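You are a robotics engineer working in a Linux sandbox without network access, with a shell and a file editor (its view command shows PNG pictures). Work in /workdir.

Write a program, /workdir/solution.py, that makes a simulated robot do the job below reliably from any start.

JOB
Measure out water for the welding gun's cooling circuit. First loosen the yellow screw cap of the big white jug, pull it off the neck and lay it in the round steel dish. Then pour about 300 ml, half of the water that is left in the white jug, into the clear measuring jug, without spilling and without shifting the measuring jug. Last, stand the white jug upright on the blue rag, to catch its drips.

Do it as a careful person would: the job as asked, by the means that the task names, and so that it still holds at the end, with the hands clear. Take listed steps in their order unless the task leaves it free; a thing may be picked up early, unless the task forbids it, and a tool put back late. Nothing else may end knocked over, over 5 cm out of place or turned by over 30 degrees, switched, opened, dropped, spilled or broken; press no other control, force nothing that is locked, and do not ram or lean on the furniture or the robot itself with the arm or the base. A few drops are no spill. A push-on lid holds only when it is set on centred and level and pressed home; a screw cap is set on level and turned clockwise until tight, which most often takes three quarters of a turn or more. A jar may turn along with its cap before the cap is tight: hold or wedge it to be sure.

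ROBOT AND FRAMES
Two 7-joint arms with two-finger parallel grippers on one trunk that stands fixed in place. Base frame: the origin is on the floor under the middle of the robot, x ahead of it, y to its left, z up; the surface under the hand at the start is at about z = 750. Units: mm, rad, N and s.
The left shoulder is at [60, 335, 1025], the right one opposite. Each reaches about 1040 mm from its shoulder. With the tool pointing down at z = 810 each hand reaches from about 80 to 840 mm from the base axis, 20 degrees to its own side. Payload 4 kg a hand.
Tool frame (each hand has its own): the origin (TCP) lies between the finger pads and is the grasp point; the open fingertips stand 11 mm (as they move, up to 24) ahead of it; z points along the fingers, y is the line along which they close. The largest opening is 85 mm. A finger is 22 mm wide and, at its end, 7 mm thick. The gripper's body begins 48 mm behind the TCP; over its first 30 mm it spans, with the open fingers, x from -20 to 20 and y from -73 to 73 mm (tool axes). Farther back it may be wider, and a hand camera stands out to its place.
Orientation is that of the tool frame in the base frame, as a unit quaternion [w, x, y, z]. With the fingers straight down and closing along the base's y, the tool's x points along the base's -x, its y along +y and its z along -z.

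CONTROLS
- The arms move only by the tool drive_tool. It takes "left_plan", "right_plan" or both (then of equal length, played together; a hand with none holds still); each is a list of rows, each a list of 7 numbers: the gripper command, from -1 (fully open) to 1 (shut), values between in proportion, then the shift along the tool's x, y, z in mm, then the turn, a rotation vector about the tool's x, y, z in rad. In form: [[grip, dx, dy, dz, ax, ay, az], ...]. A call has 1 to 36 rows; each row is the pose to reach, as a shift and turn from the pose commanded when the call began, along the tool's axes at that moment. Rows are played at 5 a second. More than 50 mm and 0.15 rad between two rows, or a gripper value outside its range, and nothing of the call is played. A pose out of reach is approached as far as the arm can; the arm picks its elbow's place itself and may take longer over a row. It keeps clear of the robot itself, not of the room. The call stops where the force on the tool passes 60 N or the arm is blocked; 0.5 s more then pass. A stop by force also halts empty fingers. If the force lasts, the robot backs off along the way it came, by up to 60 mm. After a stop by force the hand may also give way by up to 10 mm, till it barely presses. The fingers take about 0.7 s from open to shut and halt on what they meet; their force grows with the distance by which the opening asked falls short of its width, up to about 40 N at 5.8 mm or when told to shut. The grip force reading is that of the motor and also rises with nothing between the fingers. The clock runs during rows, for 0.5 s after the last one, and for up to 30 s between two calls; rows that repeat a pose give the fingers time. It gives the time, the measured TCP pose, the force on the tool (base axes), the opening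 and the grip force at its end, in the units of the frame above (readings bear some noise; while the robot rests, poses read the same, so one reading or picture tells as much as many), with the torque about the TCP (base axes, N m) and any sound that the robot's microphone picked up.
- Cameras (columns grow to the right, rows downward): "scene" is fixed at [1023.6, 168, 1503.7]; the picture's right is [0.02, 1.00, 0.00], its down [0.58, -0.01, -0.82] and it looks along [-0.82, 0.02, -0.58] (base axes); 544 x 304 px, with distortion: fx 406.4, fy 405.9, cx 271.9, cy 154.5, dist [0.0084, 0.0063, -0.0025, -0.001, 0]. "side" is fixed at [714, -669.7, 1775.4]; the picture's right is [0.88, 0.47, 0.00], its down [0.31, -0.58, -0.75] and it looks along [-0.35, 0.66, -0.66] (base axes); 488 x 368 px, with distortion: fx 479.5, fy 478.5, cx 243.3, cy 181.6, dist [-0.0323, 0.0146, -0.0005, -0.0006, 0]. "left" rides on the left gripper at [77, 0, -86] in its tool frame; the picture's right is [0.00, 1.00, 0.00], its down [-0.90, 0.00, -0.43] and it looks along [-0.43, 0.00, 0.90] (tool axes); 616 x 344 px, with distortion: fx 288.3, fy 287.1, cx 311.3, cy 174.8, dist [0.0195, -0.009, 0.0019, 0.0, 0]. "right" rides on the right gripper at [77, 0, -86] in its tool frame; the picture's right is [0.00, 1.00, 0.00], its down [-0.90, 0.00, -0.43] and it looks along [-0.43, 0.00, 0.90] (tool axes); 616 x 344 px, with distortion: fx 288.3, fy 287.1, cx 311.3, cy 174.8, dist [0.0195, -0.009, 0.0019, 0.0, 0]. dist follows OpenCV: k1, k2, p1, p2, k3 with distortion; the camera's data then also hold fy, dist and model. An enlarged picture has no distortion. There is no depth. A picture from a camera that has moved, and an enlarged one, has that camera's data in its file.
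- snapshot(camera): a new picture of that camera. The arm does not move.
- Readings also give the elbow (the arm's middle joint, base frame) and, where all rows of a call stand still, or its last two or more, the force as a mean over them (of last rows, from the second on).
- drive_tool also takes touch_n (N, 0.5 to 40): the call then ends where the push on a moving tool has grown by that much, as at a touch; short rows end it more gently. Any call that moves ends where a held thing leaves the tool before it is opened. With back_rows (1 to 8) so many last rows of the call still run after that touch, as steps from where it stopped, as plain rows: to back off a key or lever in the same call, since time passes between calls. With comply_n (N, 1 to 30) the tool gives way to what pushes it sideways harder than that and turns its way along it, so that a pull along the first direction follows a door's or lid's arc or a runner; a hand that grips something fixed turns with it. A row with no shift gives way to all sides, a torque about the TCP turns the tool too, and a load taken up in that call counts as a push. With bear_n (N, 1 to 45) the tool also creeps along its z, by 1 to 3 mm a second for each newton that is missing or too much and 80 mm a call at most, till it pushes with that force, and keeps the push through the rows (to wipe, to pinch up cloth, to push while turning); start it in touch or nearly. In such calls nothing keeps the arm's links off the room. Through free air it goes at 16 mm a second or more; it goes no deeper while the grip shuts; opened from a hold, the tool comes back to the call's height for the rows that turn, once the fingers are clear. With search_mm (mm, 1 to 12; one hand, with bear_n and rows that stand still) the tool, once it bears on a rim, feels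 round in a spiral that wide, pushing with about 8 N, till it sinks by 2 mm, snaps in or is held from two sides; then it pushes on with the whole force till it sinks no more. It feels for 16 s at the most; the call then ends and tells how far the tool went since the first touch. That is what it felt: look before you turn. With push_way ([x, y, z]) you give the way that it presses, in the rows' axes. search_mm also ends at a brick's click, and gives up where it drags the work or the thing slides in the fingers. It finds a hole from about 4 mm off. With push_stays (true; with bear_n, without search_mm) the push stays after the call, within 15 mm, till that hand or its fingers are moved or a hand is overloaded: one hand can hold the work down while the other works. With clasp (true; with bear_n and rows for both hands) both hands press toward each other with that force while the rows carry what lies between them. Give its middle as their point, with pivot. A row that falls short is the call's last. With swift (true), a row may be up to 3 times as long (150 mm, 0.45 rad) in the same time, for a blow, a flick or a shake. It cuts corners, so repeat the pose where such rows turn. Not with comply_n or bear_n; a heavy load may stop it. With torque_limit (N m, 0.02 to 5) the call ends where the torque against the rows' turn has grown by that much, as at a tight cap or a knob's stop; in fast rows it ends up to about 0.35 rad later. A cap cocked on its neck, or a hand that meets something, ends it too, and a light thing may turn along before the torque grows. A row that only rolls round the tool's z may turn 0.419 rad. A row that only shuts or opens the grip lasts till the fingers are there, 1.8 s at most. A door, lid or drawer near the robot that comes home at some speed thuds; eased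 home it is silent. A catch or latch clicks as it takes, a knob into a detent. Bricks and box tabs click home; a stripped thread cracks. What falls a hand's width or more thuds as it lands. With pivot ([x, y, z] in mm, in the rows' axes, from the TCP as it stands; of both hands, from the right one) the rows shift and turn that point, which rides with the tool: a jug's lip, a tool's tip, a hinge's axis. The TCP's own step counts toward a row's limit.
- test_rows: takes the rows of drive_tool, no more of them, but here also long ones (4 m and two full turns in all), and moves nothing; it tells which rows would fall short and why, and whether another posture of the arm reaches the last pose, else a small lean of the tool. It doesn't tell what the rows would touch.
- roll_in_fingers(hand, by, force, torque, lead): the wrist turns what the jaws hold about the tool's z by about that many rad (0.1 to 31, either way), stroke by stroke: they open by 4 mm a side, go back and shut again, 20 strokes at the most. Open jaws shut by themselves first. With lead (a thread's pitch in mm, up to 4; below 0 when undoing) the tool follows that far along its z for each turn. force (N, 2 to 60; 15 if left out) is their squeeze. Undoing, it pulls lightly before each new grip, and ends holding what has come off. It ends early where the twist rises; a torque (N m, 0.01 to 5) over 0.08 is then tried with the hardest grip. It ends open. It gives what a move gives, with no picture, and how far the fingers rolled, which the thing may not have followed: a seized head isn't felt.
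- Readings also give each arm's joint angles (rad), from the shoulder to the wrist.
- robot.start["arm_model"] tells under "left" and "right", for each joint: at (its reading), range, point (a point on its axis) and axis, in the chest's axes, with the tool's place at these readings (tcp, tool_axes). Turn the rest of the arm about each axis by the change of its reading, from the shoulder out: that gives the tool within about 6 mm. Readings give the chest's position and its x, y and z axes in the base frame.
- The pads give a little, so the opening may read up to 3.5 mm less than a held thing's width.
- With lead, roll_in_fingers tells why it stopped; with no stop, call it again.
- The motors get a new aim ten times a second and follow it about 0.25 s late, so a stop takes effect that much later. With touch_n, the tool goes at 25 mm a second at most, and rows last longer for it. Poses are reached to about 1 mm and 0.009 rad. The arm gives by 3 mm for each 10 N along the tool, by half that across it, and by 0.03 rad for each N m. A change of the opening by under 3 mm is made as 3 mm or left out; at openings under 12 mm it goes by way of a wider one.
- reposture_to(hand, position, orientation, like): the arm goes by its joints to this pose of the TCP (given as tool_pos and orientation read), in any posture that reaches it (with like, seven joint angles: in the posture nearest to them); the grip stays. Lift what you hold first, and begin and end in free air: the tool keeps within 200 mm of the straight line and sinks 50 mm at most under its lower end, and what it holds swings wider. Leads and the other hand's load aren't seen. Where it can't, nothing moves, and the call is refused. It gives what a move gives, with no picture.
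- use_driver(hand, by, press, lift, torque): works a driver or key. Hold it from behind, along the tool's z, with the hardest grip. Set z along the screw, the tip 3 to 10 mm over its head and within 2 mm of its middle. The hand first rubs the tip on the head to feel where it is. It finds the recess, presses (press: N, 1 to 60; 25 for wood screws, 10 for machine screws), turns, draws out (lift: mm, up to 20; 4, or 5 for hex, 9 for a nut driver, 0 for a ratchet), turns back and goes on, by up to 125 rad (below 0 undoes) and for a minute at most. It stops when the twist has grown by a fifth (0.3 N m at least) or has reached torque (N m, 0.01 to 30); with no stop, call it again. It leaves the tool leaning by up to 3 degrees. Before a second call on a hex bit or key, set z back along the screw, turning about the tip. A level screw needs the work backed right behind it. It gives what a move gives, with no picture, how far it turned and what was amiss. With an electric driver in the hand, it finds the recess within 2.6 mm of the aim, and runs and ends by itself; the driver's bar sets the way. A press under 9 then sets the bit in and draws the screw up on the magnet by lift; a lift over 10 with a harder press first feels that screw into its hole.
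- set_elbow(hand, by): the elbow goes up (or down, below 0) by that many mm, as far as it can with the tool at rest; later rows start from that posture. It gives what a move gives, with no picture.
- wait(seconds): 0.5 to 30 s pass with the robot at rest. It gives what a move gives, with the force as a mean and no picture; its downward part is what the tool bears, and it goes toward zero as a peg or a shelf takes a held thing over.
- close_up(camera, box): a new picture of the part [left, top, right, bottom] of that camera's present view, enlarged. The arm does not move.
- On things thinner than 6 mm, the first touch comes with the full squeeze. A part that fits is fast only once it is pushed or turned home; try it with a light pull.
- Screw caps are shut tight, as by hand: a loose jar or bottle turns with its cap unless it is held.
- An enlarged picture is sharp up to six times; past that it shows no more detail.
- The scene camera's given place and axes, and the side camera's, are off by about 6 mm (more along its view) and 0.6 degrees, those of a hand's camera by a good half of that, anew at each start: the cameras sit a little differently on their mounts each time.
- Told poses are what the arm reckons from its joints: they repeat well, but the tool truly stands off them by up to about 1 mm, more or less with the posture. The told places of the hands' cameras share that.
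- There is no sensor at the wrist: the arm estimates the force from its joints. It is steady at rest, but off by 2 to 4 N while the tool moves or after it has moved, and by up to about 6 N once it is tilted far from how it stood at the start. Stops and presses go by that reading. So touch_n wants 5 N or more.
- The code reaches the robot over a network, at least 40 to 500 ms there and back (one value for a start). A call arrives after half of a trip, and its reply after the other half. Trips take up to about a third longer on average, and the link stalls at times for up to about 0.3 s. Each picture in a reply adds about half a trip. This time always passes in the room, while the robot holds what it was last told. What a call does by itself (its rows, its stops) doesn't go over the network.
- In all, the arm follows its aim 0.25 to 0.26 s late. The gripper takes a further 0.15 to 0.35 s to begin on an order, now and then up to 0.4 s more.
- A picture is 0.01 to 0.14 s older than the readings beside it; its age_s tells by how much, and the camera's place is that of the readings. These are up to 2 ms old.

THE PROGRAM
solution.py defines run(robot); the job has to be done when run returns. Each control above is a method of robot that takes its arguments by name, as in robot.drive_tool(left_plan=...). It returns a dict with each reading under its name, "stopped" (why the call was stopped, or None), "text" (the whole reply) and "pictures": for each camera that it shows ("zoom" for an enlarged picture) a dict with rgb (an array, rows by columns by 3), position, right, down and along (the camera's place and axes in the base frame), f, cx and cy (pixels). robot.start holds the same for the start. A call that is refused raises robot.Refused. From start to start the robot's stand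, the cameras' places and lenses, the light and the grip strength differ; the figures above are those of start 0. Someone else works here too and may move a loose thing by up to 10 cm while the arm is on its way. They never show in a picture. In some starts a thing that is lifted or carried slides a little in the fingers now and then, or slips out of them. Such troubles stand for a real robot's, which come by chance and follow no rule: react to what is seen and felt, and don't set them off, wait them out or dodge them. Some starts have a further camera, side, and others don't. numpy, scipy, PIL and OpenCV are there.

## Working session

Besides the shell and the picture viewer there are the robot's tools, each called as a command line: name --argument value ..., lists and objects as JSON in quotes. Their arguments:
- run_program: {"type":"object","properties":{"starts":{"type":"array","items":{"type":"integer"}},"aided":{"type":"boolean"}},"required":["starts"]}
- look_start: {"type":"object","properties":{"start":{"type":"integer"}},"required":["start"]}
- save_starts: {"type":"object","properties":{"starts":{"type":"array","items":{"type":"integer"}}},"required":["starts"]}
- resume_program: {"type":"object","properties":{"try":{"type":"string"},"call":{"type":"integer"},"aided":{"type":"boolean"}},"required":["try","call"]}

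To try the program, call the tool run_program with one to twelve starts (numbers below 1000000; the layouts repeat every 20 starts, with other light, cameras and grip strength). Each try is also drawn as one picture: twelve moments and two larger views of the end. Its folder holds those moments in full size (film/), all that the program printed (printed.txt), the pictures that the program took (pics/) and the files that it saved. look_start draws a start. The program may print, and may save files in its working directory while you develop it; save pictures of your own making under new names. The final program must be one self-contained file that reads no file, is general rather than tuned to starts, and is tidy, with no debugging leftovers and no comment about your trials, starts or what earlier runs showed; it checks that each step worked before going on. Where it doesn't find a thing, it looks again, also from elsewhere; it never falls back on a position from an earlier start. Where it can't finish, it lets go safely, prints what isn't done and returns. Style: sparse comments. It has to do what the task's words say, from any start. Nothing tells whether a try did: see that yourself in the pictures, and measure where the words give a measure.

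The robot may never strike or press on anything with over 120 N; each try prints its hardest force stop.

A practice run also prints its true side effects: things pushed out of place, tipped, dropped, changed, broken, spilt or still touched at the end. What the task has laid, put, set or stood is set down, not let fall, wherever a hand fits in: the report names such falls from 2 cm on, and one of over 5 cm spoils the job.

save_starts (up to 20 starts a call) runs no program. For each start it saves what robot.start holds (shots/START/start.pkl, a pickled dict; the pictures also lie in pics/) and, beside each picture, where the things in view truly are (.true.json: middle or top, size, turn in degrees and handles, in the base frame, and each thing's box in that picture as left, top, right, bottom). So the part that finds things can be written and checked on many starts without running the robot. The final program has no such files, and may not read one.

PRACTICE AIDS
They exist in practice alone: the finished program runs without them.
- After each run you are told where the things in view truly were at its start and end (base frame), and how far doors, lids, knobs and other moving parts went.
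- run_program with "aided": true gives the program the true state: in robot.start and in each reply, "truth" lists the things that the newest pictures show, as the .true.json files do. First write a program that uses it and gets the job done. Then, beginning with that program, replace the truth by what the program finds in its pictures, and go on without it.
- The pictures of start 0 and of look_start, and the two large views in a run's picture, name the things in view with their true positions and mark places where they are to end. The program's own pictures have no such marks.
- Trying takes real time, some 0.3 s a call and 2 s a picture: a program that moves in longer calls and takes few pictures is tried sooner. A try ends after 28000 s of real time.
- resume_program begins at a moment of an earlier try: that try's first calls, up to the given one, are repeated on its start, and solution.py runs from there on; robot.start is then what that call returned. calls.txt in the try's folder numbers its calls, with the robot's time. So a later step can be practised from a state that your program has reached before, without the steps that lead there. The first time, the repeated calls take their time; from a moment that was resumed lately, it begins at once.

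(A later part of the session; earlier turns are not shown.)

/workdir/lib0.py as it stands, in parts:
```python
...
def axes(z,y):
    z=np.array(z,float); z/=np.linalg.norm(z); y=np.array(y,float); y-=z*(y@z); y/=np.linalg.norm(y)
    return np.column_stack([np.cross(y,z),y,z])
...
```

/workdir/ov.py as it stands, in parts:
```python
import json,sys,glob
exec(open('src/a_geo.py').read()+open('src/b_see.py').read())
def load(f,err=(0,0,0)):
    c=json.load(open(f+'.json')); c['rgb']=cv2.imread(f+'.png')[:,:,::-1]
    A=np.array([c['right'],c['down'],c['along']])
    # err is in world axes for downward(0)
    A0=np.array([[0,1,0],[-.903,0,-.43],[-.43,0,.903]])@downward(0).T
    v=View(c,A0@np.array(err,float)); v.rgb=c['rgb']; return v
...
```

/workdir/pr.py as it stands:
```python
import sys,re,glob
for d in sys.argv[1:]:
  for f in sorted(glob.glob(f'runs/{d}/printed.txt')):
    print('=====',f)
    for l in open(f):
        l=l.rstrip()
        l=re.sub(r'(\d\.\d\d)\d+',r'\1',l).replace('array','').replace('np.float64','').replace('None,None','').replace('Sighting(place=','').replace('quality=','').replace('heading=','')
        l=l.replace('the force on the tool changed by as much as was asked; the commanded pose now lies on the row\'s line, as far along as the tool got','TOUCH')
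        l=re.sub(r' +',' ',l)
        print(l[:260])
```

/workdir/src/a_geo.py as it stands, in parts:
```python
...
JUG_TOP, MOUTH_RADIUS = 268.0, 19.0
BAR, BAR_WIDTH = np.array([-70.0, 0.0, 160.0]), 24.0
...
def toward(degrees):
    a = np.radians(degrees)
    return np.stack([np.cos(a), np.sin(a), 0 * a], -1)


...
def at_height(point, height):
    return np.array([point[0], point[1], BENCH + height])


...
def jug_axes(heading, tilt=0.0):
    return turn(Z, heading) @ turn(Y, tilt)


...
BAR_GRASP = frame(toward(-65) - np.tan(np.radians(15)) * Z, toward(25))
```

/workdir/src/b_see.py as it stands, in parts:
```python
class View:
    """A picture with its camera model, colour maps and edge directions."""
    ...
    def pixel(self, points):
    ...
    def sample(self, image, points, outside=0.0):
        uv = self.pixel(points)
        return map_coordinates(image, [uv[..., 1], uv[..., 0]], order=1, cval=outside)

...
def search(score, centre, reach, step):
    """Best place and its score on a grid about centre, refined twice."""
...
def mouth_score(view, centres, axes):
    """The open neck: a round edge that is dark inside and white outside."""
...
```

```bash
cd /workdir; python3 pr.py '013_*'
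```

```text
===== runs/013_start2/printed.txt
 T 2.0 deion[400, 100, 884]-90.0,0 measu[395, 380, 822]0.0,0 shop [363, -142, 753] lid[400, 100, 1010]-90.0,0
24.4 spot capped jug ([396.6, 98.9, 750. ]), (0.88), (93.0)) | w 85.3 85.3 0.0 FR [-0.7, -0.4, 1.8]
24.4 spot dish ([366.7, 575.6, 750. ]), 0.91, 0.0) | w 85.3 85.3 0.0 FR [-0.7, -0.4, 1.8]
24.4 spot measuring jug ([376.3, 377.7, 750. ]), 0.71, 0.0) | w 85.3 85.3 0.0 FR [-0.7, -0.4, 1.8]
24.4 spot rag ([ 360. , -141.7, 753. ]), 0.90, 0) | w 85.3 85.3 0.0 FR [-0.7, -0.4, 1.8]
37.6 calibrated [4.7 0.7 0. ] jug [401. 99.6 750. ] heading 91.5 | w 85.3 85.3 0.1 FR [-1.3, 0.1, 1.5]
 T 42.0 wire [525, 470, 770]-86.0,0
42.0 at cap None | w 85.3 85.3 0.1 FR [-1.5, 0.0, 1.6]
48.8 heading after turn 151.5 0.86 | w 47.6 85.3 0.0 FR [-1.6, -0.1, 1.7]
59.4 bar | w 47.6 23.5 34.2 FR [-4.8, 0.4, 0.6]
 stop roll_in_fingers 96.8 it has come off its thread and is still held
 T 96.8 lid[402, 99, 1020]39.0,0 (in hand [ 0. -0. 7.])
96.8 roll it has come off its thread and is still held | w 47.6 23.5 33.8 FR [-2.7, 1.6, 1.4]
 T 99.8 lid[402, 99, 1073]39.0,0 (in hand [-0. 0. 7.])
99.8 cap off | w 47.6 23.5 33.9 FR [-2.4, 0.6, 1.0]
 T 102.6 lid[403, 99, 1076]-104.0,1 (in hand [1. 0. 4.])
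 T 104.7 lid[507, 277, 1046]-103.0,1 (in hand [0. 0. 5.]) parts[370, 580, 771]-90.0,0
 T 106.7 lid[506, 477, 1021]-102.0,1 (in hand [ 1. 0. -2.])
 T 108.6 lid[368, 575, 1002]-102.0,1 (in hand [ 1. 0. -2.])
108.6 spot dish ([371.7, 578.9, 750. ]), 0.83, 0.0) | w 46.4 23.5 33.7 FR [-3.4, 2.1, 1.7]
 T 111.3 lid[372, 579, 836]-102.0,1 (in hand [ 1. -0. -1.])
111.3 spot dish ([371.1, 578.9, 750. ]), 0.43, 0.0) | w 46.4 23.5 33.7 FR [-3.8, 2.3, 1.6]
 stop drive_tool 115.2 stopped in row 13 (left hand): TOUCH
 T 115.2 lid[373, 580, 787]-102.0,1 (in hand [ 1. -1. -1.])
115.2 touch stopped in row 13 (left hand): TOUCH [371.8 579.3 785.5] | w 46.4 23.5 33.6 FR [-4.3, 1.6, 2.4]
 T 117.0 lid[373, 580, 775]-101.0,0
121.9 spot dish ([371.7, 578.9, 750. ]), 0.86, 0.0) | w 85.3 23.5 33.8 FR [-3.9, 1.2, 1.8]
126.5 spot measuring jug ([379.3, 379.3, 750. ]), 0.80, 0.0) | w 85.3 23.5 34.1 FR [-3.5, 1.6, 2.1]
 T 135.3 deion[401, 95, 912]-29.0,2 (mouth [ 400. 100. 1046.] in hand [ 1. 2. 265.] rot [1. 2. 1.])
135.3 lifted 30 | w 85.3 24.1 33.4 FR [-1.3, 0.3, -6.7]
 T 138.4 deion[401, 93, 1075]-27.0,4 (mouth [ 392. 90. 1209.] in hand [ 2. 16. 264.] rot [-3. 3. 6.])
138.4 lifted | w 85.3 24.1 34.0 FR [-1.5, 0.6, -7.2]
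 T 143.1 deion[443, 66, 1034]-19.0,55 (mouth [ 345. 115. 1111.] in hand [ 2. -1. 265.] rot [4. 2. 3.])
 T 146.5 deion[476, 53, 1035]1.0,82 (mouth [ 357. 112. 1054.] in hand [ 0. -6. 265.] rot [7. 1. 2.])
146.5 tilted | w 85.3 24.1 33.8 FR [-1.6, -0.7, -6.4]
146.5 spot measuring jug ([380.7, 381. , 750. ]), 0.57, 0.0) | w 85.3 24.1 33.8 FR [-1.6, -0.7, -6.4]
 T 151.6 deion[510, 311, 1029]51.0,89 (mouth [ 387. 365. 1032.] in hand [ 0. -1. 266.] rot [4. 1. 2.])
 T 153.3 deion[513, 325, 1030]60.0,90 (mouth [ 393. 384. 1031.] in hand [ 0. -8. 265.] rot [7. 2. 1.])
153.3 over cup [-1.1 0.1 0.3] [1.12, 0.60, 0.17, 1.45, -2.65, 0.05, 1.07] | w 85.3 24.1 34.3 FR [-1.1, -0.4, -9.1]
155.4 gauge [ 415.5 355.7 1026.8] 0.88 off [ 27. -22. -3.7] bar [-70. -11.9 190.4] sag 1.94 | w 85.3 24.1 34.2 FR [-1.2, -1.6, -7.4]
155.4 spot measuring jug ([381.3, 379.7, 750. ]), 0.48, 0.0) | w 85.3 24.1 34.2 FR [-1.2, -1.6, -7.4]
 T 159.2 deion[488, 344, 1005]60.0,90 (mouth [ 369. 405. 1006.] in hand [ 1. -9. 265.] rot [8. 1. 1.])
 T 161.9 deion[484, 347, 1005]127.0,95 (mouth [360. 396. 993.] in hand [ 0. 4. 266.] rot [2. 1. 4.])
161.9 check [ 1.4 -0. 1. ] 0.89 [1.48, 0.70, 0.60, 1.50, -2.64, 0.15, 0.88] | w 85.3 24.1 33.8 FR [-4.6, -0.6, -8.5]
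 T 164.5 deion[489, 345, 1021]-2.0,79 (mouth [ 364. 386. 1046.] in hand [ -0. 11. 266.] rot [-1. 1. 5.])
 T 167.9 deion[472, 176, 1035]-2.0,79 (mouth [ 346. 213. 1060.] in hand [ -1. 16. 266.] rot [-3. 1. 6.])
 T 173.0 deion[370, -116, 1070]-8.0,11 (mouth [ 349. -101. 1202.] in hand [ 0. -1. 265.] rot [4. 1. 2.])
 T 174.3 deion[361, -150, 1079]-7.0,3 (mouth [ 360. -143. 1213.] in hand [ 0. 1. 265.] rot [3. 1. 3.])
174.3 upright | w 85.3 24.1 33.6 FR [-1.2, 0.7, -6.5]
180.1 spot rag ([ 363.3, -140. , 753. ]), 0.95, 0) | w 85.3 24.1 33.6 FR [-1.1, 0.1, -6.6]
 T 183.1 deion[367, -148, 1047]3.0,3 (mouth [ 363. -154. 1181.] in hand [ 1. 13. 264.] rot [-2. 2. 6.])
 T 185.3 deion[366, -149, 943]3.0,4 (mouth [ 361. -141. 1077.] in hand [ 2. 0. 264.] rot [3. 2. 2.])
187.0 spot rag ([ 363.3, -140. , 753. ]), 0.58, 0) | w 85.3 24.1 33.6 FR [-1.3, 0.4, -5.6]
 stop drive_tool 191.4 stopped in row 15 (right hand): TOUCH
 T 191.4 deion[367, -149, 890]3.0,4 (mouth [ 363. -141. 1024.] in hand [ 2. 0. 263.] rot [3. 2. 3.]) shop [360, -142, 753]
191.4 touch stopped in row 15 (right hand): TOUCH [ 434.1 -141. 919.5] | w 85.3 24.1 33.8 FR [-0.7, 0.9, -3.4]
 T 193.0 deion[368, -157, 888]1.0,1
 T 196.2 deion[370, -156, 888]2.0,0
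205.0 spot open jug ([ 376. , -155.3, 750. ]), (0.92), (183.0)) | w 85.3 42.3 0.1 FR [-0.8, 0.5, 3.9]
205.0 spot rag ([ 356.7, -140. , 753. ]), 0.19, -5) | w 85.3 42.3 0.1 FR [-0.8, 0.5, 3.9]
===== runs/013_start3/printed.txt
 T 1.9 deion[450, 150, 884]-90.0,0 measu[445, 430, 822]0.0,0 shop [413, -92, 753] lid[450, 150, 1010]-90.0,0 wire [575, 520, 770]-86.0,0 parts[420, 630, 771]-90.0,0
21.8 spot capped jug ([448. , 148.1, 750. ]), (0.94), (90.0)) | w 85.3 85.3 0.0 FR [-0.6, 0.5, -0.3]
21.8 spot dish ([419.4, 632.2, 750. ]), 0.85, 0.0) | w 85.3 85.3 0.0 FR [-0.6, 0.5, -0.3]
21.8 spot measuring jug ([429.7, 431. , 750. ]), 0.67, 0.0) | w 85.3 85.3 0.0 FR [-0.6, 0.5, -0.3]
21.8 spot rag ([413.3, -95. , 753. ]), 0.96, 0) | w 85.3 85.3 0.0 FR [-0.6, 0.5, -0.3]
32.5 calibrated [ 5. -0.8 0. ] jug [450.1 148.1 750. ] heading 91.5 | w 85.3 85.3 0.0 FR [-1.5, 0.7, 0.5]
36.1 at cap None | w 85.3 85.3 0.1 FR [-1.5, 1.1, 0.5]
 T 41.7 deion[451, 147, 884]-32.0,0 lid[451, 147, 1010]-32.0,0 (in hand [-0. -0. 8.])
41.7 heading after turn 150.0 0.94 | w 47.6 85.3 0.2 FR [-1.6, 0.8, 0.7]
51.0 bar | w 47.6 23.5 35.9 FR [-4.5, 1.2, 0.9]
 stop roll_in_fingers 88.7 it has come off its thread and is still held
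 T 88.7 lid[450, 147, 1020]48.0,0 (in hand [0. 0. 7.])
88.7 roll it has come off its thread and is still held | w 47.6 23.5 35.6 FR [-3.4, 3.0, 2.0]
 T 91.2 lid[450, 147, 1073]48.0,0 (in hand [1. 0. 7.])
91.2 cap off | w 47.6 23.5 35.3 FR [-4.3, 2.0, 1.0]
 T 93.7 lid[451, 147, 1072]-81.0,1 (in hand [ 0. -0. 8.])
 T 95.8 lid[560, 331, 1044]-90.0,1 (in hand [-0. 0. 7.])
 T 97.5 lid[560, 531, 1012]-91.0,1 (in hand [-0. -1. 7.])
 T 99.1 lid[419, 632, 994]-91.0,1 (in hand [ 0. -0. 8.])
99.1 spot dish ([423.3, 628.3, 750. ]), 0.85, 0.0) | w 47.6 23.5 36.1 FR [-2.6, 0.8, 2.1]
 T 101.2 lid[424, 628, 827]-90.0,1 (in hand [-0. 0. 8.])
101.2 spot dish ([425. , 627.2, 750. ]), 0.69, 0.0) | w 47.6 23.5 36.1 FR [-2.5, 0.8, 2.3]
 stop drive_tool 104.5 stopped in row 13 (left hand): TOUCH
 T 104.5 lid[422, 627, 779]-90.0,1 (in hand [-1. 1. 8.])
104.5 touch stopped in row 13 (left hand): TOUCH [423.1 627.6 786.8] | w 47.6 23.5 35.8 FR [-2.6, 0.8, 1.0]
 T 106.0 lid[423, 629, 775]-90.0,0
110.1 spot dish ([425.6, 626.1, 750. ]), 0.87, 0.0) | w 85.3 23.5 36.0 FR [-2.1, 2.3, 2.3]
113.5 spot measuring jug ([433. , 429.7, 750. ]), 0.84, 0.0) | w 85.3 23.5 35.7 FR [-3.6, 1.7, 2.9]
 T 119.4 deion[450, 142, 911]-29.0,3 (mouth [ 443. 140. 1045.] in hand [ 1. 12. 265.] rot [-2. 2. 4.])
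119.4 lifted 30 | w 85.3 24.1 36.1 FR [-1.4, -0.1, -7.5]
 T 122.2 deion[449, 141, 1075]-28.0,4 (mouth [ 440. 138. 1209.] in hand [ 3. 16. 264.] rot [-3. 3. 6.])
122.2 lifted | w 85.3 24.1 35.9 FR [-1.7, 0.5, -8.3]
 T 126.5 deion[491, 117, 1037]-29.0,55 (mouth [ 404. 184. 1114.] in hand [ 1. 4. 266.] rot [2. 2. 3.])
 T 129.8 deion[518, 97, 1036]-20.0,82 (mouth [ 417. 183. 1055.] in hand [ -1. 2. 267.] rot [3. 1. 3.])
129.8 tilted | w 85.3 24.1 35.7 FR [-2.0, 0.6, -7.0]
129.8 spot measuring jug ([428.3, 437.7, 750. ]), 0.55, 0.0) | w 85.3 24.1 35.7 FR [-2.0, 0.6, -7.0]
 T 134.8 deion[536, 346, 1031]32.0,89 (mouth [ 434. 433. 1033.] in hand [ -2. 1. 267.] rot [3. 1. 2.])
134.8 over cup [-1.6 2.2 0.8] [1.43, 0.78, 0.59, 1.20, -2.62, -0.24, 0.63] | w 85.3 24.1 35.8 FR [-0.7, 1.5, -6.8]
136.3 gauge [ 444.4 419.7 1032.2] 0.77 off [ 9.7 -14.3 0.3] bar [-70. -5.6 177.1] sag -0.58 | w 85.3 24.1 35.9 FR [-1.2, 1.8, -5.6]
136.3 spot measuring jug ([426.3, 437. , 750. ]), 0.48, 0.0) | w 85.3 24.1 35.9 FR [-1.2, 1.8, -5.6]
 T 139.3 deion[526, 357, 1006]85.0,92 (mouth [ 424. 444. 1001.] in hand [ -1. 2. 266.] rot [3. 2. 2.])
 T 140.8 deion[523, 360, 1011]127.0,98 (mouth [417. 439. 992.] in hand [ -2. 10. 266.] rot [-0. 1. 4.])
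140.8 check [ 0.5 -5.3 -17. ] 0.85 [1.57, 0.89, 0.75, 1.19, -2.54, -0.25, 0.53] | w 85.3 24.1 35.8 FR [-0.6, 0.7, -5.9]
 T 142.9 deion[527, 356, 1021]-18.0,82 (mouth [ 427. 444. 1040.] in hand [ -1. -0. 266.] rot [4. 1. 3.])
 T 145.5 deion[514, 187, 1035]-18.0,82 (mouth [ 412. 272. 1054.] in hand [ -1. 2. 266.] rot [3. 1. 2.])
 T 150.4 deion[431, -47, 1063]-12.0,18 (mouth [ 395. -26. 1190.] in hand [ 0. 3. 265.] rot [2. 2. 3.])
 T 151.9 deion[416, -103, 1079]-8.0,3 (mouth [ 414. -96. 1213.] in hand [ -0. 1. 265.] rot [3. 2. 2.])
151.9 upright | w 85.3 24.1 35.8 FR [-1.8, 0.2, -7.4]
157.3 spot rag ([411.7, -86.7, 753. ]), 0.97, 0) | w 85.3 24.1 35.4 FR [-2.6, 0.0, -7.4]
 T 158.8 deion[415, -95, 1049]2.0,3 (mouth [ 411. -89. 1183.] in hand [ 1. 3. 265.] rot [3. 2. 3.])
 T 160.8 deion[417, -96, 944]2.0,4 (mouth [ 413. -105. 1078.] in hand [ -1. 17. 264.] rot [-4. 2. 6.])
162.5 spot rag ([411.7, -86.7, 753. ]), 0.60, 0) | w 85.3 24.1 36.1 FR [-2.4, 0.6, -8.9]
 stop drive_tool 166.2 stopped in row 15 (right hand): TOUCH
 T 166.2 deion[416, -95, 890]2.0,3 (mouth [ 414. -88. 1024.] in hand [ 1. 2. 265.] rot [3. 2. 2.]) shop [409, -91, 753]
166.2 touch stopped in row 15 (right hand): TOUCH [482.5 -87. 917.9] | w 85.3 24.1 36.0 FR [-3.6, 0.4, -5.5]
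 T 167.6 deion[416, -101, 888]2.0,1
 T 171.3 deion[419, -101, 888]2.0,0
178.5 spot open jug ([ 426.3, -101. , 750. ]), (0.96), (181.5)) | w 85.3 42.0 0.2 FR [-2.5, 0.0, -0.6]
178.5 spot rag ([415. , -91.7, 753. ]), 0.18, 0) | w 85.3 42.0 0.2 FR [-2.5, 0.0, -0.6]
```

```bash
cd /workdir; ls runs/013_start2 runs/013_start2/pics | tr '\n' ' '; cat > ov2.py <<'E'
import json,sys,glob,pickle
exec(open('src/a_geo.py').read()+open('src/b_see.py').read())
np.set_printoptions(precision=1,suppress=True,linewidth=200)
def looks(d):
    L=pickle.load(open(f'runs/{d}/looks.pkl','rb')); fs=[f for f in sorted(glob.glob(f'runs/{d}/pics/*_left.png')) if '/000_' not in f]
    fs=fs[-len(L):]; out=[]
    for l,f in zip(L,fs):
        c=json.load(open(f[:-4]+'.json')); c['rgb']=cv2.imread(f)[:,:,::-1]; v=View(c,l['shift']); v.rgb=c['rgb']; v.info=l; v.name=f; out.append(v)
    return out
def truth(v,name):
    return next((t for t in v.info['truth'] or [] if t['name'].startswith(name)),None)
def draw(v,rings,sc=1.3):
    im=cv2.resize(v.rgb[:,:,::-1],None,fx=sc,fy=sc,interpolation=cv2.INTER_CUBIC)
    for c,r,A,col in rings:
        for p in v.pixel(c+r*toward(np.arange(0,360,15))@A.T): cv2.circle(im,tuple(((p+.5)*sc).astype(int)),1,col,-1)
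    cv2.putText(im,'%s %.1f'%(v.name[-12:-9],v.info['clock']),(4,16),0,.5,(0,255,0)); return im
def sheet(ims,cols):
    while len(ims)%cols: ims.append(0*ims[0])
    cv2.imwrite('v/a.png',np.vstack([np.hstack(ims[i:i+cols]) for i in range(0,len(ims),cols)]))
E
cat > t7.py <<'E'
from ov2 import *
ims=[]
for d,ts,m in(('013_start2',(153.3,155.4),[415.5,355.7,1026.8]),('013_start3',(134.8,136.3),[444.4,419.7,1032.2])):
    for v in looks(d):
        if min(abs(v.info['clock']-t) for t in ts)<.05:
            p,R=v.info['right']; A=R@BAR_GRASP.T; e=p+A@(JUG_TOP*Z-BAR); print(v.place,e,v.info['left'][0])
            ims.append(draw(v,[(e,19,A,(0,255,0)),(np.array(m),19,A,(0,0,255))]))
sheet(ims,2)
E
python3 t7.py
```

```text
runs/013_start2: calls.txt film film.png looks.pkl pics printed.txt solution.py  runs/013_start2/pics: 000_left.json 000_left.png 000_right.json 000_right.png 000_scene.json 000_scene.png 000_side.json 000_side.png 007_left.json 007_left.png 011_left.json 011_left.png 013_left.json 013_left.png 016_left.json 016_left.png 020_left.json 020_left.png 024_left.json 024_left.png 040_left.json 040_left.png 042_left.json 042_left.png 050_left.json 050_left.png 053_left.json 053_left.png 057_left.json 057_left.png 063_left.json 063_left.png 067_left.json 067_left.png 069_left.json 069_left.png 073_left.json 073_left.png 081_left.json 081_left.png 086_left.json 086_left.png 095_left.json 095_left.png [ 205.6  651.6 1147.5] [ 387.7  378.  1031.3] [ 264.6  557.8 1107.3]
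[206.7 652.7 995.9] [ 388.5  377.7 1030.5] [270.3 552.6 997.1]
[ 350.5  742.8 1146. ] [ 433.9  435.1 1031.9] [ 379.   635.5 1106.7]
[346.1 750.5 996.5] [ 434.8  434.1 1031.9] [375.1 635.9 999.3]
```

View /workdir/v/a.png

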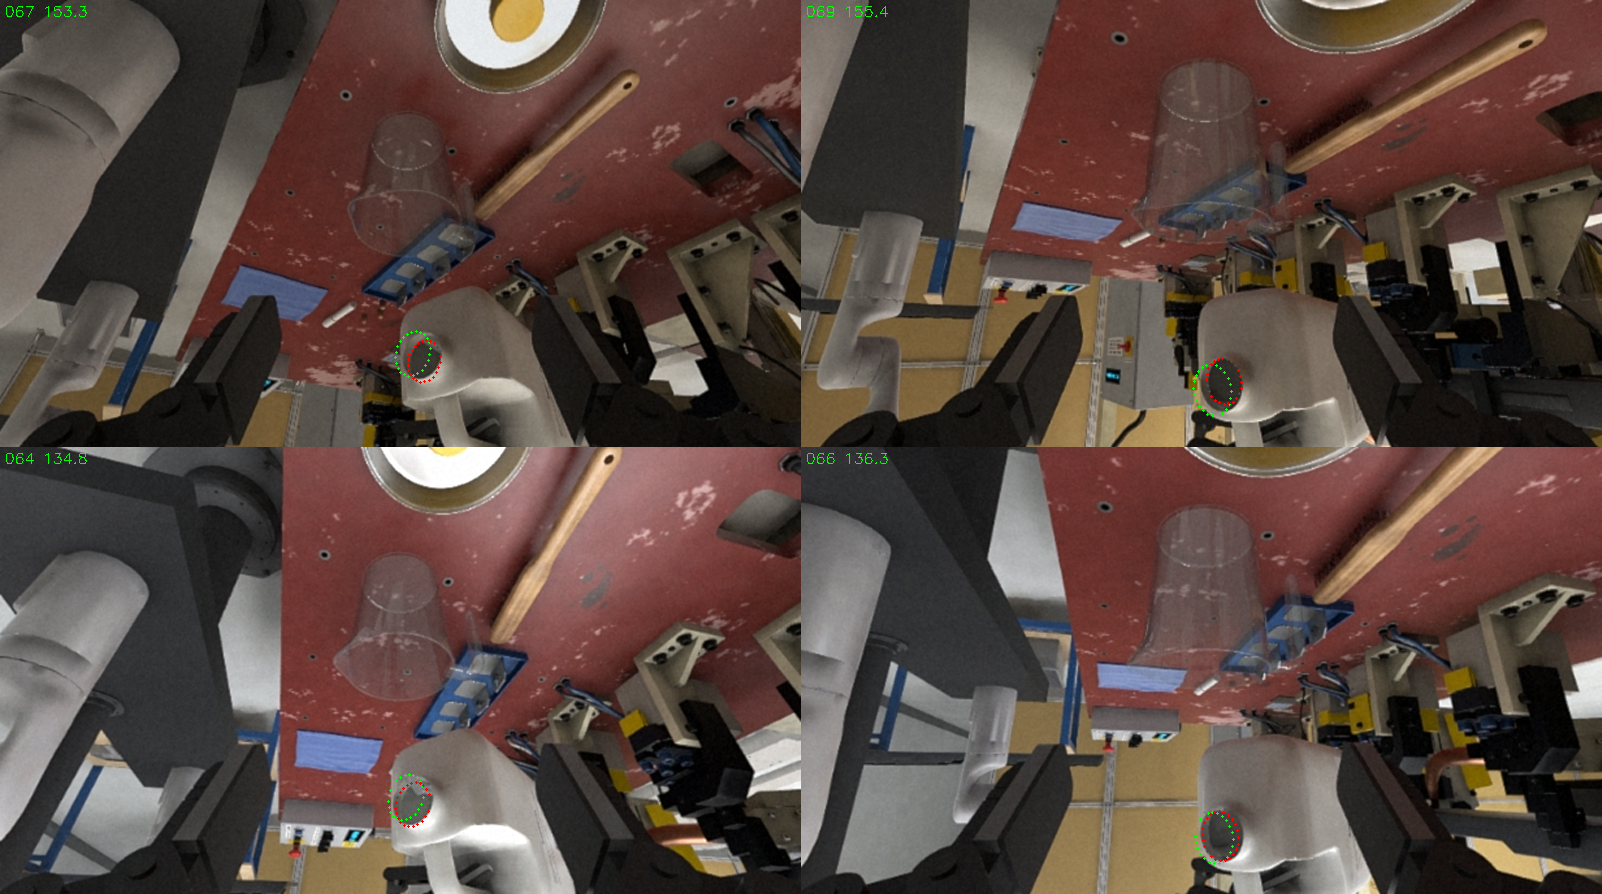

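```bash
cd /workdir; cat > t7.py <<'E'
from ov2 import *
ims=[]
for d,t0,t1 in(('013_start2',146,163),('013_start3',129,141)):
    for v in looks(d):
        if t0<v.info['clock']<t1:
            p,R=v.info['right']; A=R@BAR_GRASP.T; e=p+A@(JUG_TOP*Z-BAR)
            m,q=search(lambda P:mouth_score(v,P,A),e,(30,30,30),2.)
            t=truth(v,'deion'); c=json.load(open(v.name[:-4]+'.json'))
            print(d,v.info['clock'],'px',v.pixel(m)-v.pixel(e),'cam',v.axes@(m-e),round(q,2),'age',c['age_s'],'centre',A.T@(np.array(t['centre'])-p)+BAR,'handle',A.T@(np.array(t['handles'][0])-p)+BAR,t['tilt'],np.degrees(np.arccos(A[2,2])).round(1))
            im=draw(v,[(e,19,A,(0,255,0)),(m,19,A,(0,0,255))],5); a,b=(v.pixel(e)*5).astype(int); im=cv2.copyMakeBorder(im,0,300,0,0,0); ims.append(im[b-190:b+190,a-190:a+190])
sheet(ims,4)
E
python3 t7.py
```

```text
013_start2 146.5 px [ 7.2 -2.1] cam [-0.2 15.9 36.6] 0.55 age 0.029 centre [ -2.1   8.6 133.1] handle [-70.7   2.7 170.7] 82 80.3
013_start2 153.3 px [8. 5.] cam [11.  19.7 39.7] 0.87 age 0.029 centre [ -3.4   8.8 132.3] handle [-71.1   3.3 170.4] 90 88.0
013_start2 155.4 px [ 7.3 -4.1] cam [ 7.5 -5.6 -3.2] 0.94 age 0.042 centre [ -2.9   8.7 133.2] handle [-71.8   2.8 170.3] 90 88.1
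013_start2 161.9 px [12.1 -0.3] cam [12.2  9.  31.1] 0.89 age 0.026 centre [ -2.8   9.3 131.9] handle [-71.4   3.9 169.6] 95 93.8
013_start3 129.8 px [ 6.  -2.4] cam [ 5.7 13.1 32.2] 0.54 age 0.045 centre [ -4.1   9.1 132.8] handle [-72.9   3.9 170.8] 82 80.7
013_start3 134.8 px [4.5 6. ] cam [ 5.2 11.  12.5] 0.73 age 0.034 centre [ -3.9   9.1 132.9] handle [-72.6   4.2 170.4] 89 87.9
013_start3 136.3 px [ 6.4 -1.5] cam [ 6.4 -4.2 -6.1] 0.88 age 0.024 centre [ -4.    9.  132.8] handle [-72.6   3.9 171.7] 89 87.9
013_start3 140.8 px [6.1 2.3] cam [6.3 4.1 5.5] 0.86 age 0.051 centre [ -3.7   9.1 132.6] handle [-72.6   4.6 170.7] 98 96.7
```

View /workdir/v/a.png

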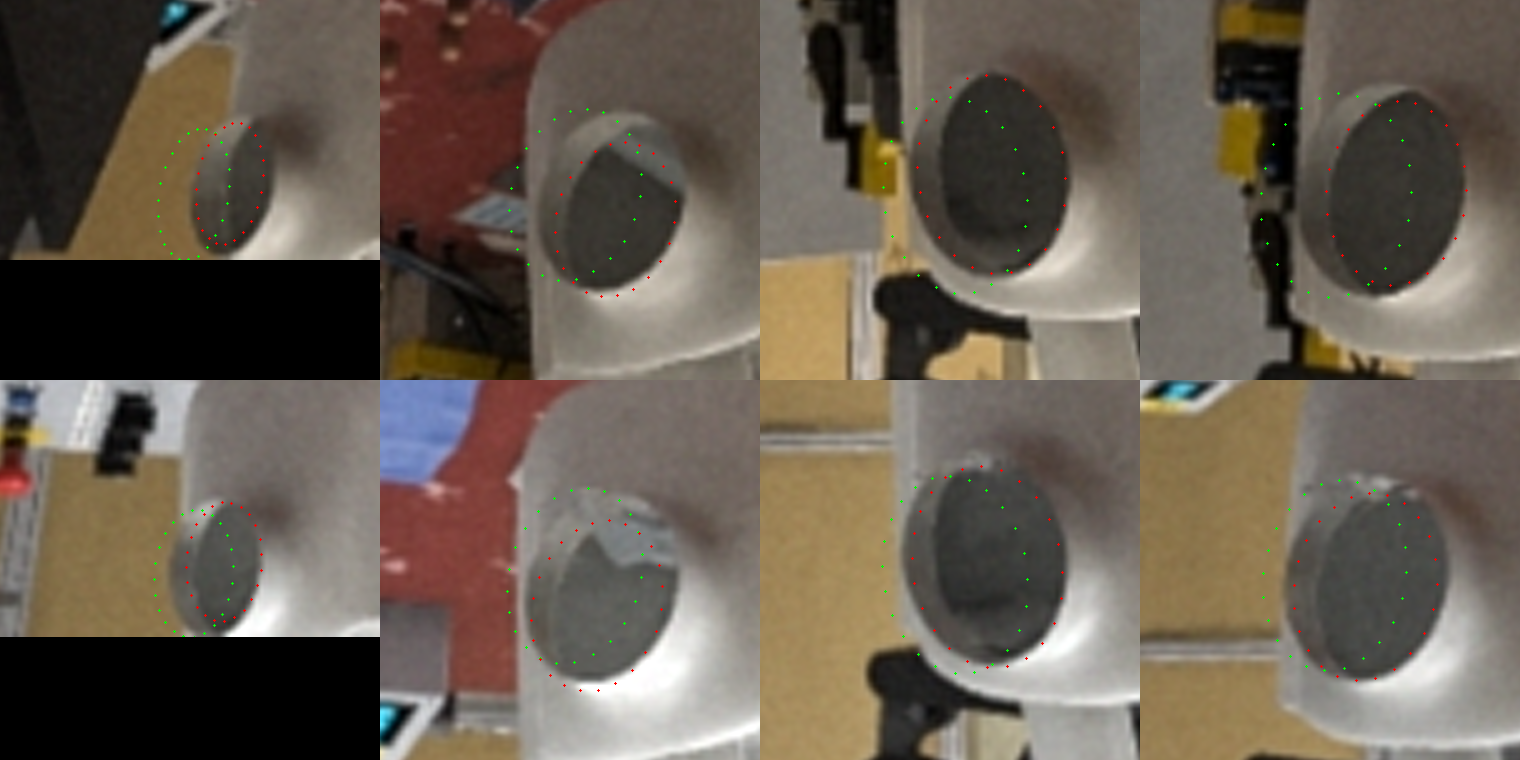

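```bash
cd /workdir; cat > t8.py <<'E'
from ov2 import *
def score(view, centres, axes, depth, R):
    out = toward(np.arange(0, 360, 15)) @ axes.T
    far = out @ (centres.mean(0) - view.place) > 0
    edge = centres[:, None] - depth * far[:, None] * axes[:, 2]
    inner, outer = (view.sample(view.light, edge + r * out, 1.0) for r in (R - 2.5, R + 2.5))
    grey = abs(view.sample(view.red, edge + (R - 6) * out, 1.0)) < 0.1
    return np.clip((outer - inner) / (outer + inner) / 0.1, -0.5, 1).mean(1) * grey.mean(1)
def planar(v,e,A,f,reach=42):
    off,q=search(lambda P:f(v,e+P@A.T,A),np.zeros(3),(reach,0,reach),2.)
    return off,q
V=[]
for d,t0,t1 in(('013_start2',155,163),('013_start3',136,141)):
    for v in looks(d):
        if t0<v.info['clock']<t1:
            p,R=v.info['right']; A=R@BAR_GRASP.T; V.append((v,p+A@(JUG_TOP*Z-BAR),A))
for k,f in enumerate(sorted(glob.glob('runs/006_start1/pics/*_left.png'))):
    if k%2 and k<20:
        c=json.load(open(f[:-4]+'.json')); c['rgb']=cv2.imread(f)[:,:,::-1]; v=View(c); v.rgb=c['rgb']; v.name=f; v.info={'clock':0}
        th=86+4*(k//2); A=jug_axes(125,th); V.append((v,np.array([448,375,895+np.interp(th,[80,90,100,115,130],[105,88,72,55,45])])-19*A[:,0],A))
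for dep,R in((0,19),(6,19),(9,19),(12,19),(9,18),(9,20)):
    print(dep,R,' '.join('%d,%d:%.2f'%(round(o[0]),round(o[2]),q) for o,q in(planar(v,e,A,lambda *a:score(*a,dep,R)) for v,e,A in V)))
ims=[]
for v,e,A in V:
    o,q=planar(v,e,A,lambda *a:score(*a,9,19)); im=draw(v,[(e,19,A,(0,255,0)),(e+A@o,19,A,(0,0,255))],4); a,b=(v.pixel(e)*4).astype(int); im=cv2.copyMakeBorder(im,0,300,0,0,0); ims.append(im[b-150:b+150,a-150:a+150])
sheet(ims,5)
for d in('013_start2','013_start3'):
    v=looks(d)[-1]; t=truth(v,'deion')
    m,q=search(lambda P:score(v,P,np.eye(3),9,19),at_height(t['centre'],272),(130,130,0),3.); print(m,q,t['centre'])
E
python3 t8.py
```

```text
0 19 0,-20:1.00 1,-21:0.96 0,-16:0.94 0,-10:0.88 0,-21:1.00 1,-27:1.00 3,-25:1.00 3,-23:0.92 1,-22:0.85 1,-15:0.64 -1,-13:0.66 -1,-11:0.68 -1,-13:0.55 -1,-12:0.63
6 19 1,-17:1.00 3,-15:0.98 0,-14:0.93 -1,-13:0.91 1,-20:0.98 1,-21:1.00 3,-22:1.00 3,-18:0.91 2,-18:0.84 -1,-20:0.66 0,-19:0.52 -1,-6:0.53 -11,-12:0.50 -41,-9:0.58
9 19 2,-14:1.00 2,-13:0.98 0,-11:0.91 -1,-11:0.87 1,-19:0.97 2,-18:1.00 4,-19:0.98 3,-16:0.85 2,-17:0.80 0,-22:0.69 -1,-16:0.53 0,-16:0.46 -12,-9:0.53 -41,-9:0.55
12 19 4,-11:0.96 1,-12:0.89 0,-8:0.85 -1,-8:0.77 2,-16:0.93 3,-14:0.98 3,-18:0.82 2,-15:0.73 2,-19:0.72 0,-22:0.72 -1,-13:0.52 -11,-7:0.45 -13,-7:0.52 -41,-4:0.53
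9 18 4,-12:0.96 1,-14:0.84 0,-8:0.82 0,-10:0.76 6,-14:0.89 3,-17:0.90 -1,-4:0.75 -3,-1:0.65 4,-26:0.71 -1,-23:0.80 -2,-17:0.60 -2,0:0.50 -38,-14:0.55 -42,-5:0.56
9 20 1,-16:1.00 3,-14:0.98 1,-11:0.94 0,-12:0.92 0,-20:0.99 1,-20:1.00 2,-22:1.00 1,-16:0.92 1,-16:0.86 0,-18:0.55 2,-17:0.48 -11,-10:0.46 -12,-10:0.50 -40,-8:0.54
[ 375.3 -157.  1022. ] 1.0 [370.0, -156.0, 888.0]
[ 424.7 -102.3 1022. ] 1.0 [419.0, -101.0, 888.0]
```

View /workdir/v/a.png

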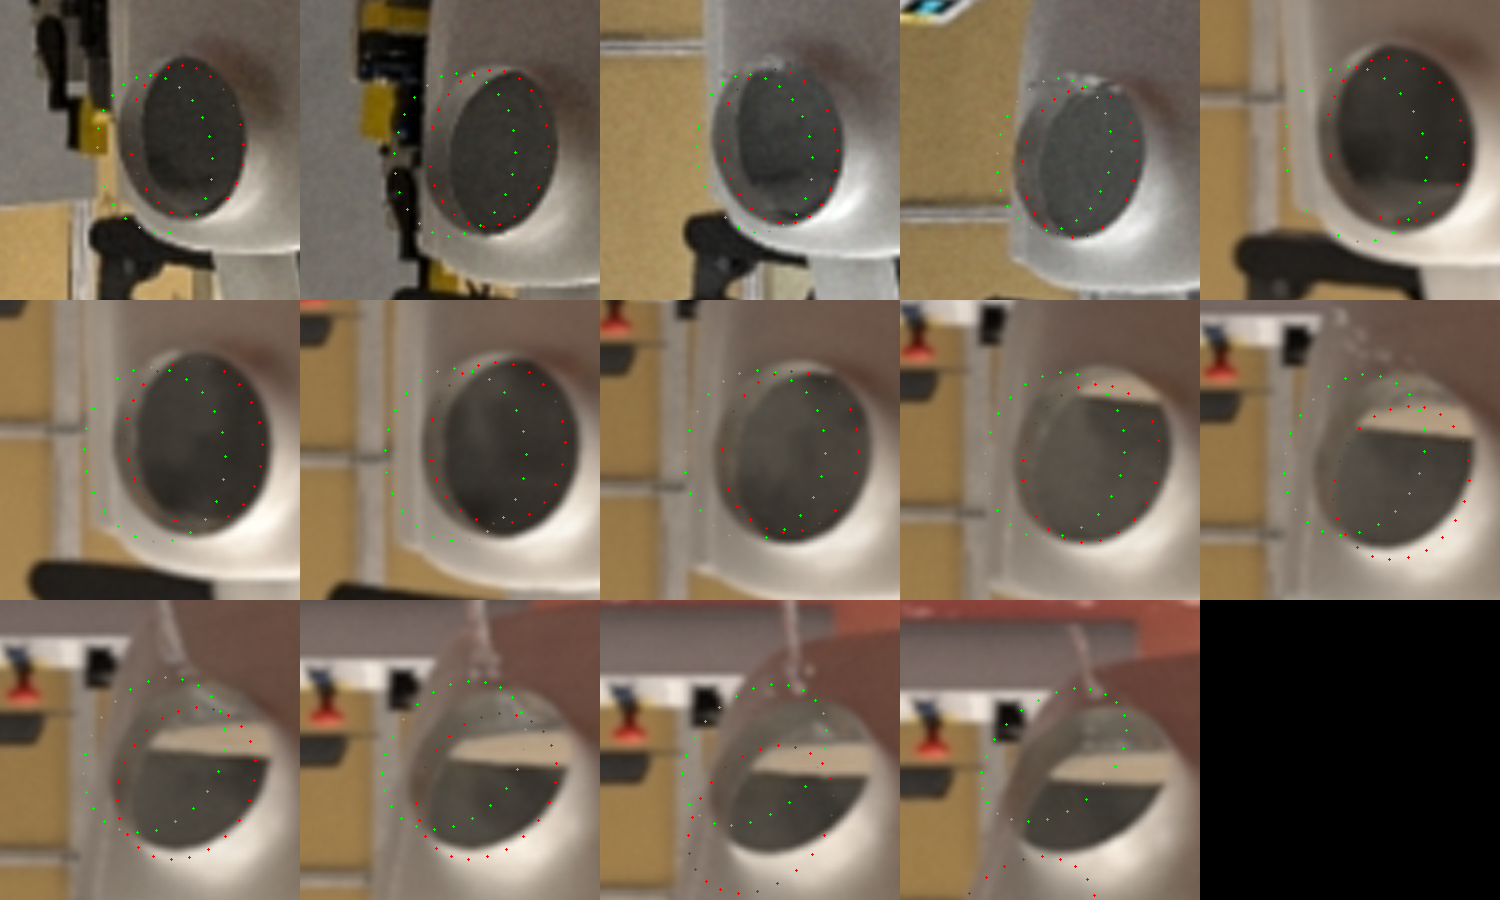

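```bash
cd /workdir; cat > t9.py <<'E'
from ov2 import *
ims=[]
def add(v,base):
    e=base+263*Z; u=v.pixel(e)
    if not(0<u[0]<616 and 0<u[1]<344): return
    im=draw(v,[(base+268*Z,19,np.eye(3),(0,255,0)),(base+258*Z,19,np.eye(3),(0,0,255))],5); a,b=(u*5).astype(int)+200; im=cv2.copyMakeBorder(im,200,200,200,200,0); ims.append(im[b-190:b+190,a-190:a+190]); print(v.name,v.place-e)
for d in('013_start2','013_start3'):
    for v in looks(d):
        t=truth(v,'deion')
        if t and t['tilt']==0 and v.info['clock']>98: add(v,np.array(t['centre'])-134*Z)
for f,e,b in(('runs/008_start2/pics/054_left',(4.7,.6,0),[402,95,750]),('runs/008_start0/pics/053_left',(8.6,-5.5,0),[450,145,750])):
    import ov; v=ov.load(f,e); v.name=f+'.png'; v.info={'clock':0}; add(v,np.array(b,float))
sheet(ims,4)
E
python3 t9.py; ls runs/013_start3/film
```

```text
runs/013_start2/pics/057_left.png [-196.7  553.5  134.5]
runs/013_start2/pics/095_left.png [ 76.2  16.8 238.8]
runs/013_start3/pics/055_left.png [-100.6  597.   133. ]
runs/013_start3/pics/092_left.png [ 74.7  11.5 237.7]
runs/008_start2/pics/054_left.png [-194.   534.9  -31.2]
runs/008_start0/pics/053_left.png [-187.7  537.4  -34.3]
00_0s.png
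01_21s.png
02_32s.png
03_38s.png
04_50s.png
05_96s.png
06_108s.png
07_122s.png
08_139s.png
09_150s.png
10_168s.png
11_179s.png
```

View /workdir/v/a.png

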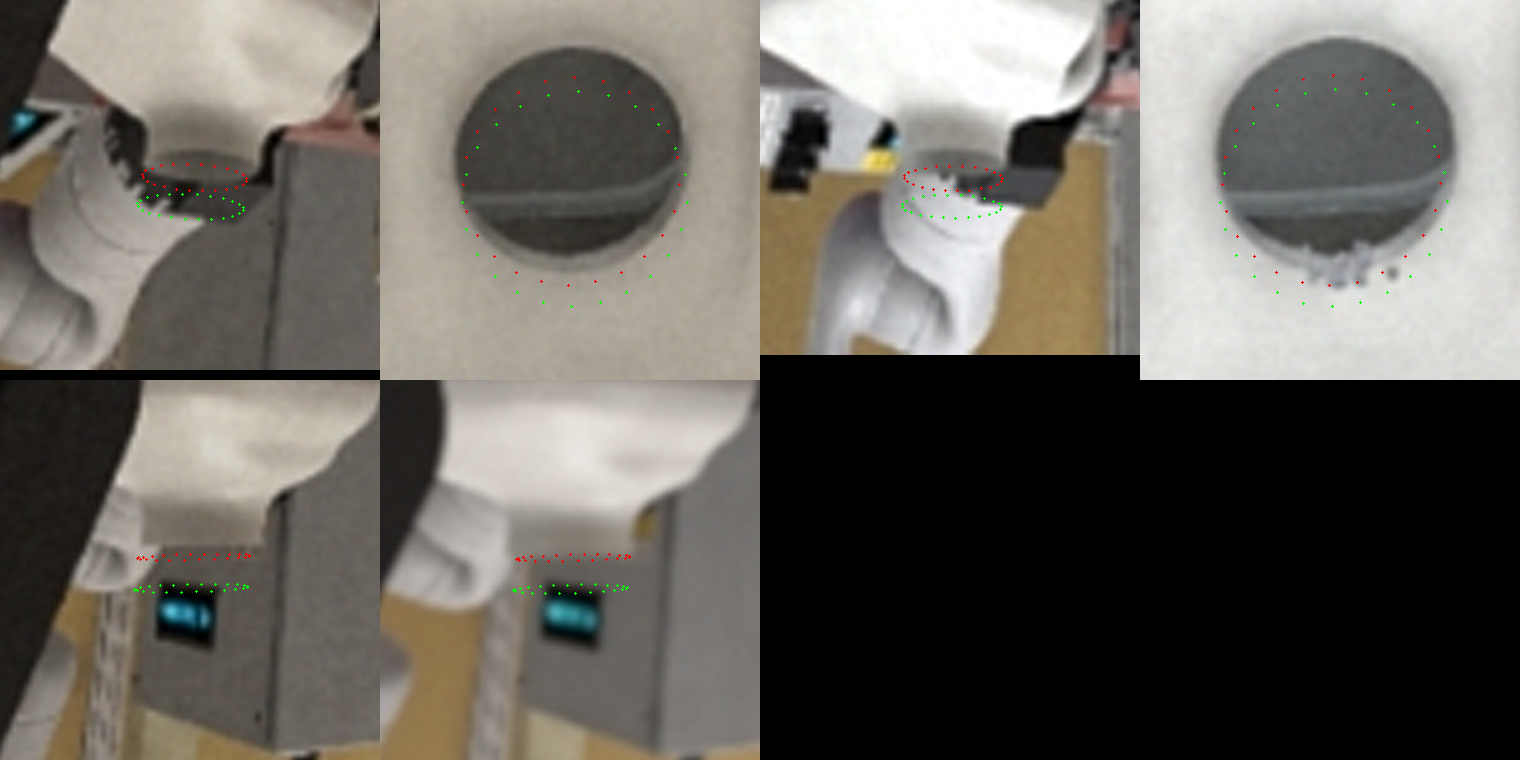

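```bash
cd /workdir; cat > t8.py <<'E'
from ov2 import *
def score(view, centres, axes, depth, R, arc):
    out = toward(np.arange(180-arc, 181+arc, 10)) @ axes.T
    far = out @ (centres.mean(0) - view.place) > 0
    edge = centres[:, None] - depth * far[:, None] * axes[:, 2]
    core, inner, outer = (view.sample(view.light, edge + r * out, 1.0) for r in (R-9, R - 2, R + 2))
    grey = abs(view.sample(view.red, edge + (R - 6) * out, 1.0)) < 0.1
    dark=np.maximum(core,inner)
    return np.tanh((outer - dark) / (outer + dark) / 0.1).mean(1) * grey.mean(1)
def planar(v,e,A,f,reach=42):
    off,q=search(lambda P:f(v,e+P@A.T,A),np.zeros(3),(reach,0,reach),2.)
    return off,q
V=[]
for d,t0,t1 in(('013_start2',155,163),('013_start3',136,141)):
    for v in looks(d):
        if t0<v.info['clock']<t1:
            p,R=v.info['right']; A=R@BAR_GRASP.T; V.append((v,p+A@(255*Z-BAR),A))
for k,f in enumerate(sorted(glob.glob('runs/006_start1/pics/*_left.png'))):
    if (k%2 or k>9) and 3<k<22:
        c=json.load(open(f[:-4]+'.json')); c['rgb']=cv2.imread(f)[:,:,::-1]; v=View(c); v.rgb=c['rgb']; v.name=f; v.info={'clock':0}
        th=86+4*(k//2); A=jug_axes(125,th); V.append((v,np.array([448,375,895+np.interp(th,[80,90,100,115,130],[105,88,72,55,45])])-19*A[:,0]-13*A[:,2],A))
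for dep,R,arc in((9,20.5,175),(9,20.5,110),(6,20.5,110),(9,20.5,90),(12,20.5,90),(9,21.5,100)):
    print(dep,R,arc,' '.join('%d,%d:%.2f'%(round(o[0]),round(o[2]),q) for o,q in(planar(v,e,A,lambda *a:score(*a,dep,R,arc)) for v,e,A in V)))
ims=[]
for v,e,A in V:
    o,q=planar(v,e,A,lambda *a:score(*a,9,20.5,100)); im=draw(v,[(e,20.5,A,(0,255,0)),(e+A@o,20.5,A,(0,0,255))],4); a,b=(v.pixel(e)*4).astype(int); im=cv2.copyMakeBorder(im,0,300,0,0,0); ims.append(im[b-130:b+130,a-130:a+130])
sheet(ims,6)
for d in('013_start2','013_start3'):
    v=looks(d)[-1]; t=truth(v,'deion')
    m,q=search(lambda P:score(v,P,np.eye(3),9,20.5,175),at_height(t['centre'],259),(130,130,0),3.); print(m,q,t['centre'])
E
python3 t8.py
```

```text
9 20.5 175 3,0:0.96 2,-2:0.92 0,2:0.85 -1,2:0.79 3,-6:0.94 2,-4:0.79 1,-4:0.76 -7,2:0.34 -6,1:0.33 -14,8:0.28 -14,12:0.31 -16,5:0.27 -16,11:0.27 -18,9:0.28 -17,8:0.28 -38,-5:0.31 -16,7:0.29 -43,3:0.31 -43,3:0.31
9 20.5 110 3,0:0.95 1,-2:0.93 1,2:0.92 -1,2:0.82 1,-6:0.97 0,-4:0.86 1,-3:0.78 1,-4:0.86 1,-4:0.86 2,-4:0.74 2,-4:0.81 2,-3:0.63 2,-3:0.76 2,-4:0.72 2,-4:0.79 3,-4:0.67 2,-3:0.79 3,-4:0.59 4,-4:0.69
6 20.5 110 3,-2:0.95 1,-4:0.92 0,0:0.92 0,0:0.81 0,-9:0.97 0,-5:0.86 1,-3:0.79 2,-6:0.86 2,-7:0.85 2,-6:0.70 3,-6:0.79 2,-4:0.60 1,1:0.74 3,-5:0.67 3,-6:0.76 3,-4:0.63 3,-4:0.75 3,-4:0.55 4,-5:0.64
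9 20.5 90 4,1:0.95 1,-2:0.94 1,2:0.92 -1,2:0.85 0,-7:0.99 0,-2:0.91 1,-1:0.84 1,-4:0.89 1,-4:0.89 2,-4:0.90 2,-4:0.90 3,-3:0.86 2,-2:0.91 2,-4:0.89 2,-4:0.94 3,-3:0.88 2,-3:0.94 3,-4:0.83 4,-4:0.88
12 20.5 90 3,3:0.95 1,1:0.93 0,5:0.92 -1,5:0.84 0,-4:0.98 0,-1:0.89 1,-1:0.79 1,-2:0.88 1,-3:0.88 2,-2:0.90 2,-2:0.90 3,-2:0.81 2,-1:0.89 2,-3:0.86 2,-2:0.91 3,-2:0.82 3,-2:0.89 4,-3:0.74 4,-3:0.79
9 21.5 100 4,0:0.95 2,-2:0.92 1,1:0.92 0,1:0.82 1,-8:0.98 2,2:0.89 2,1:0.84 2,-5:0.87 3,-5:0.87 3,-5:0.78 3,-5:0.84 4,-4:0.71 4,-4:0.80 4,-4:0.78 3,-4:0.84 4,-4:0.75 4,-4:0.82 4,-3:0.66 5,-4:0.75
[ 371.7 -156.3 1009. ] 0.9927632808685303 [370.0, -156.0, 888.0]
[ 421.3 -102.  1009. ] 0.9757506847381592 [419.0, -101.0, 888.0]
```

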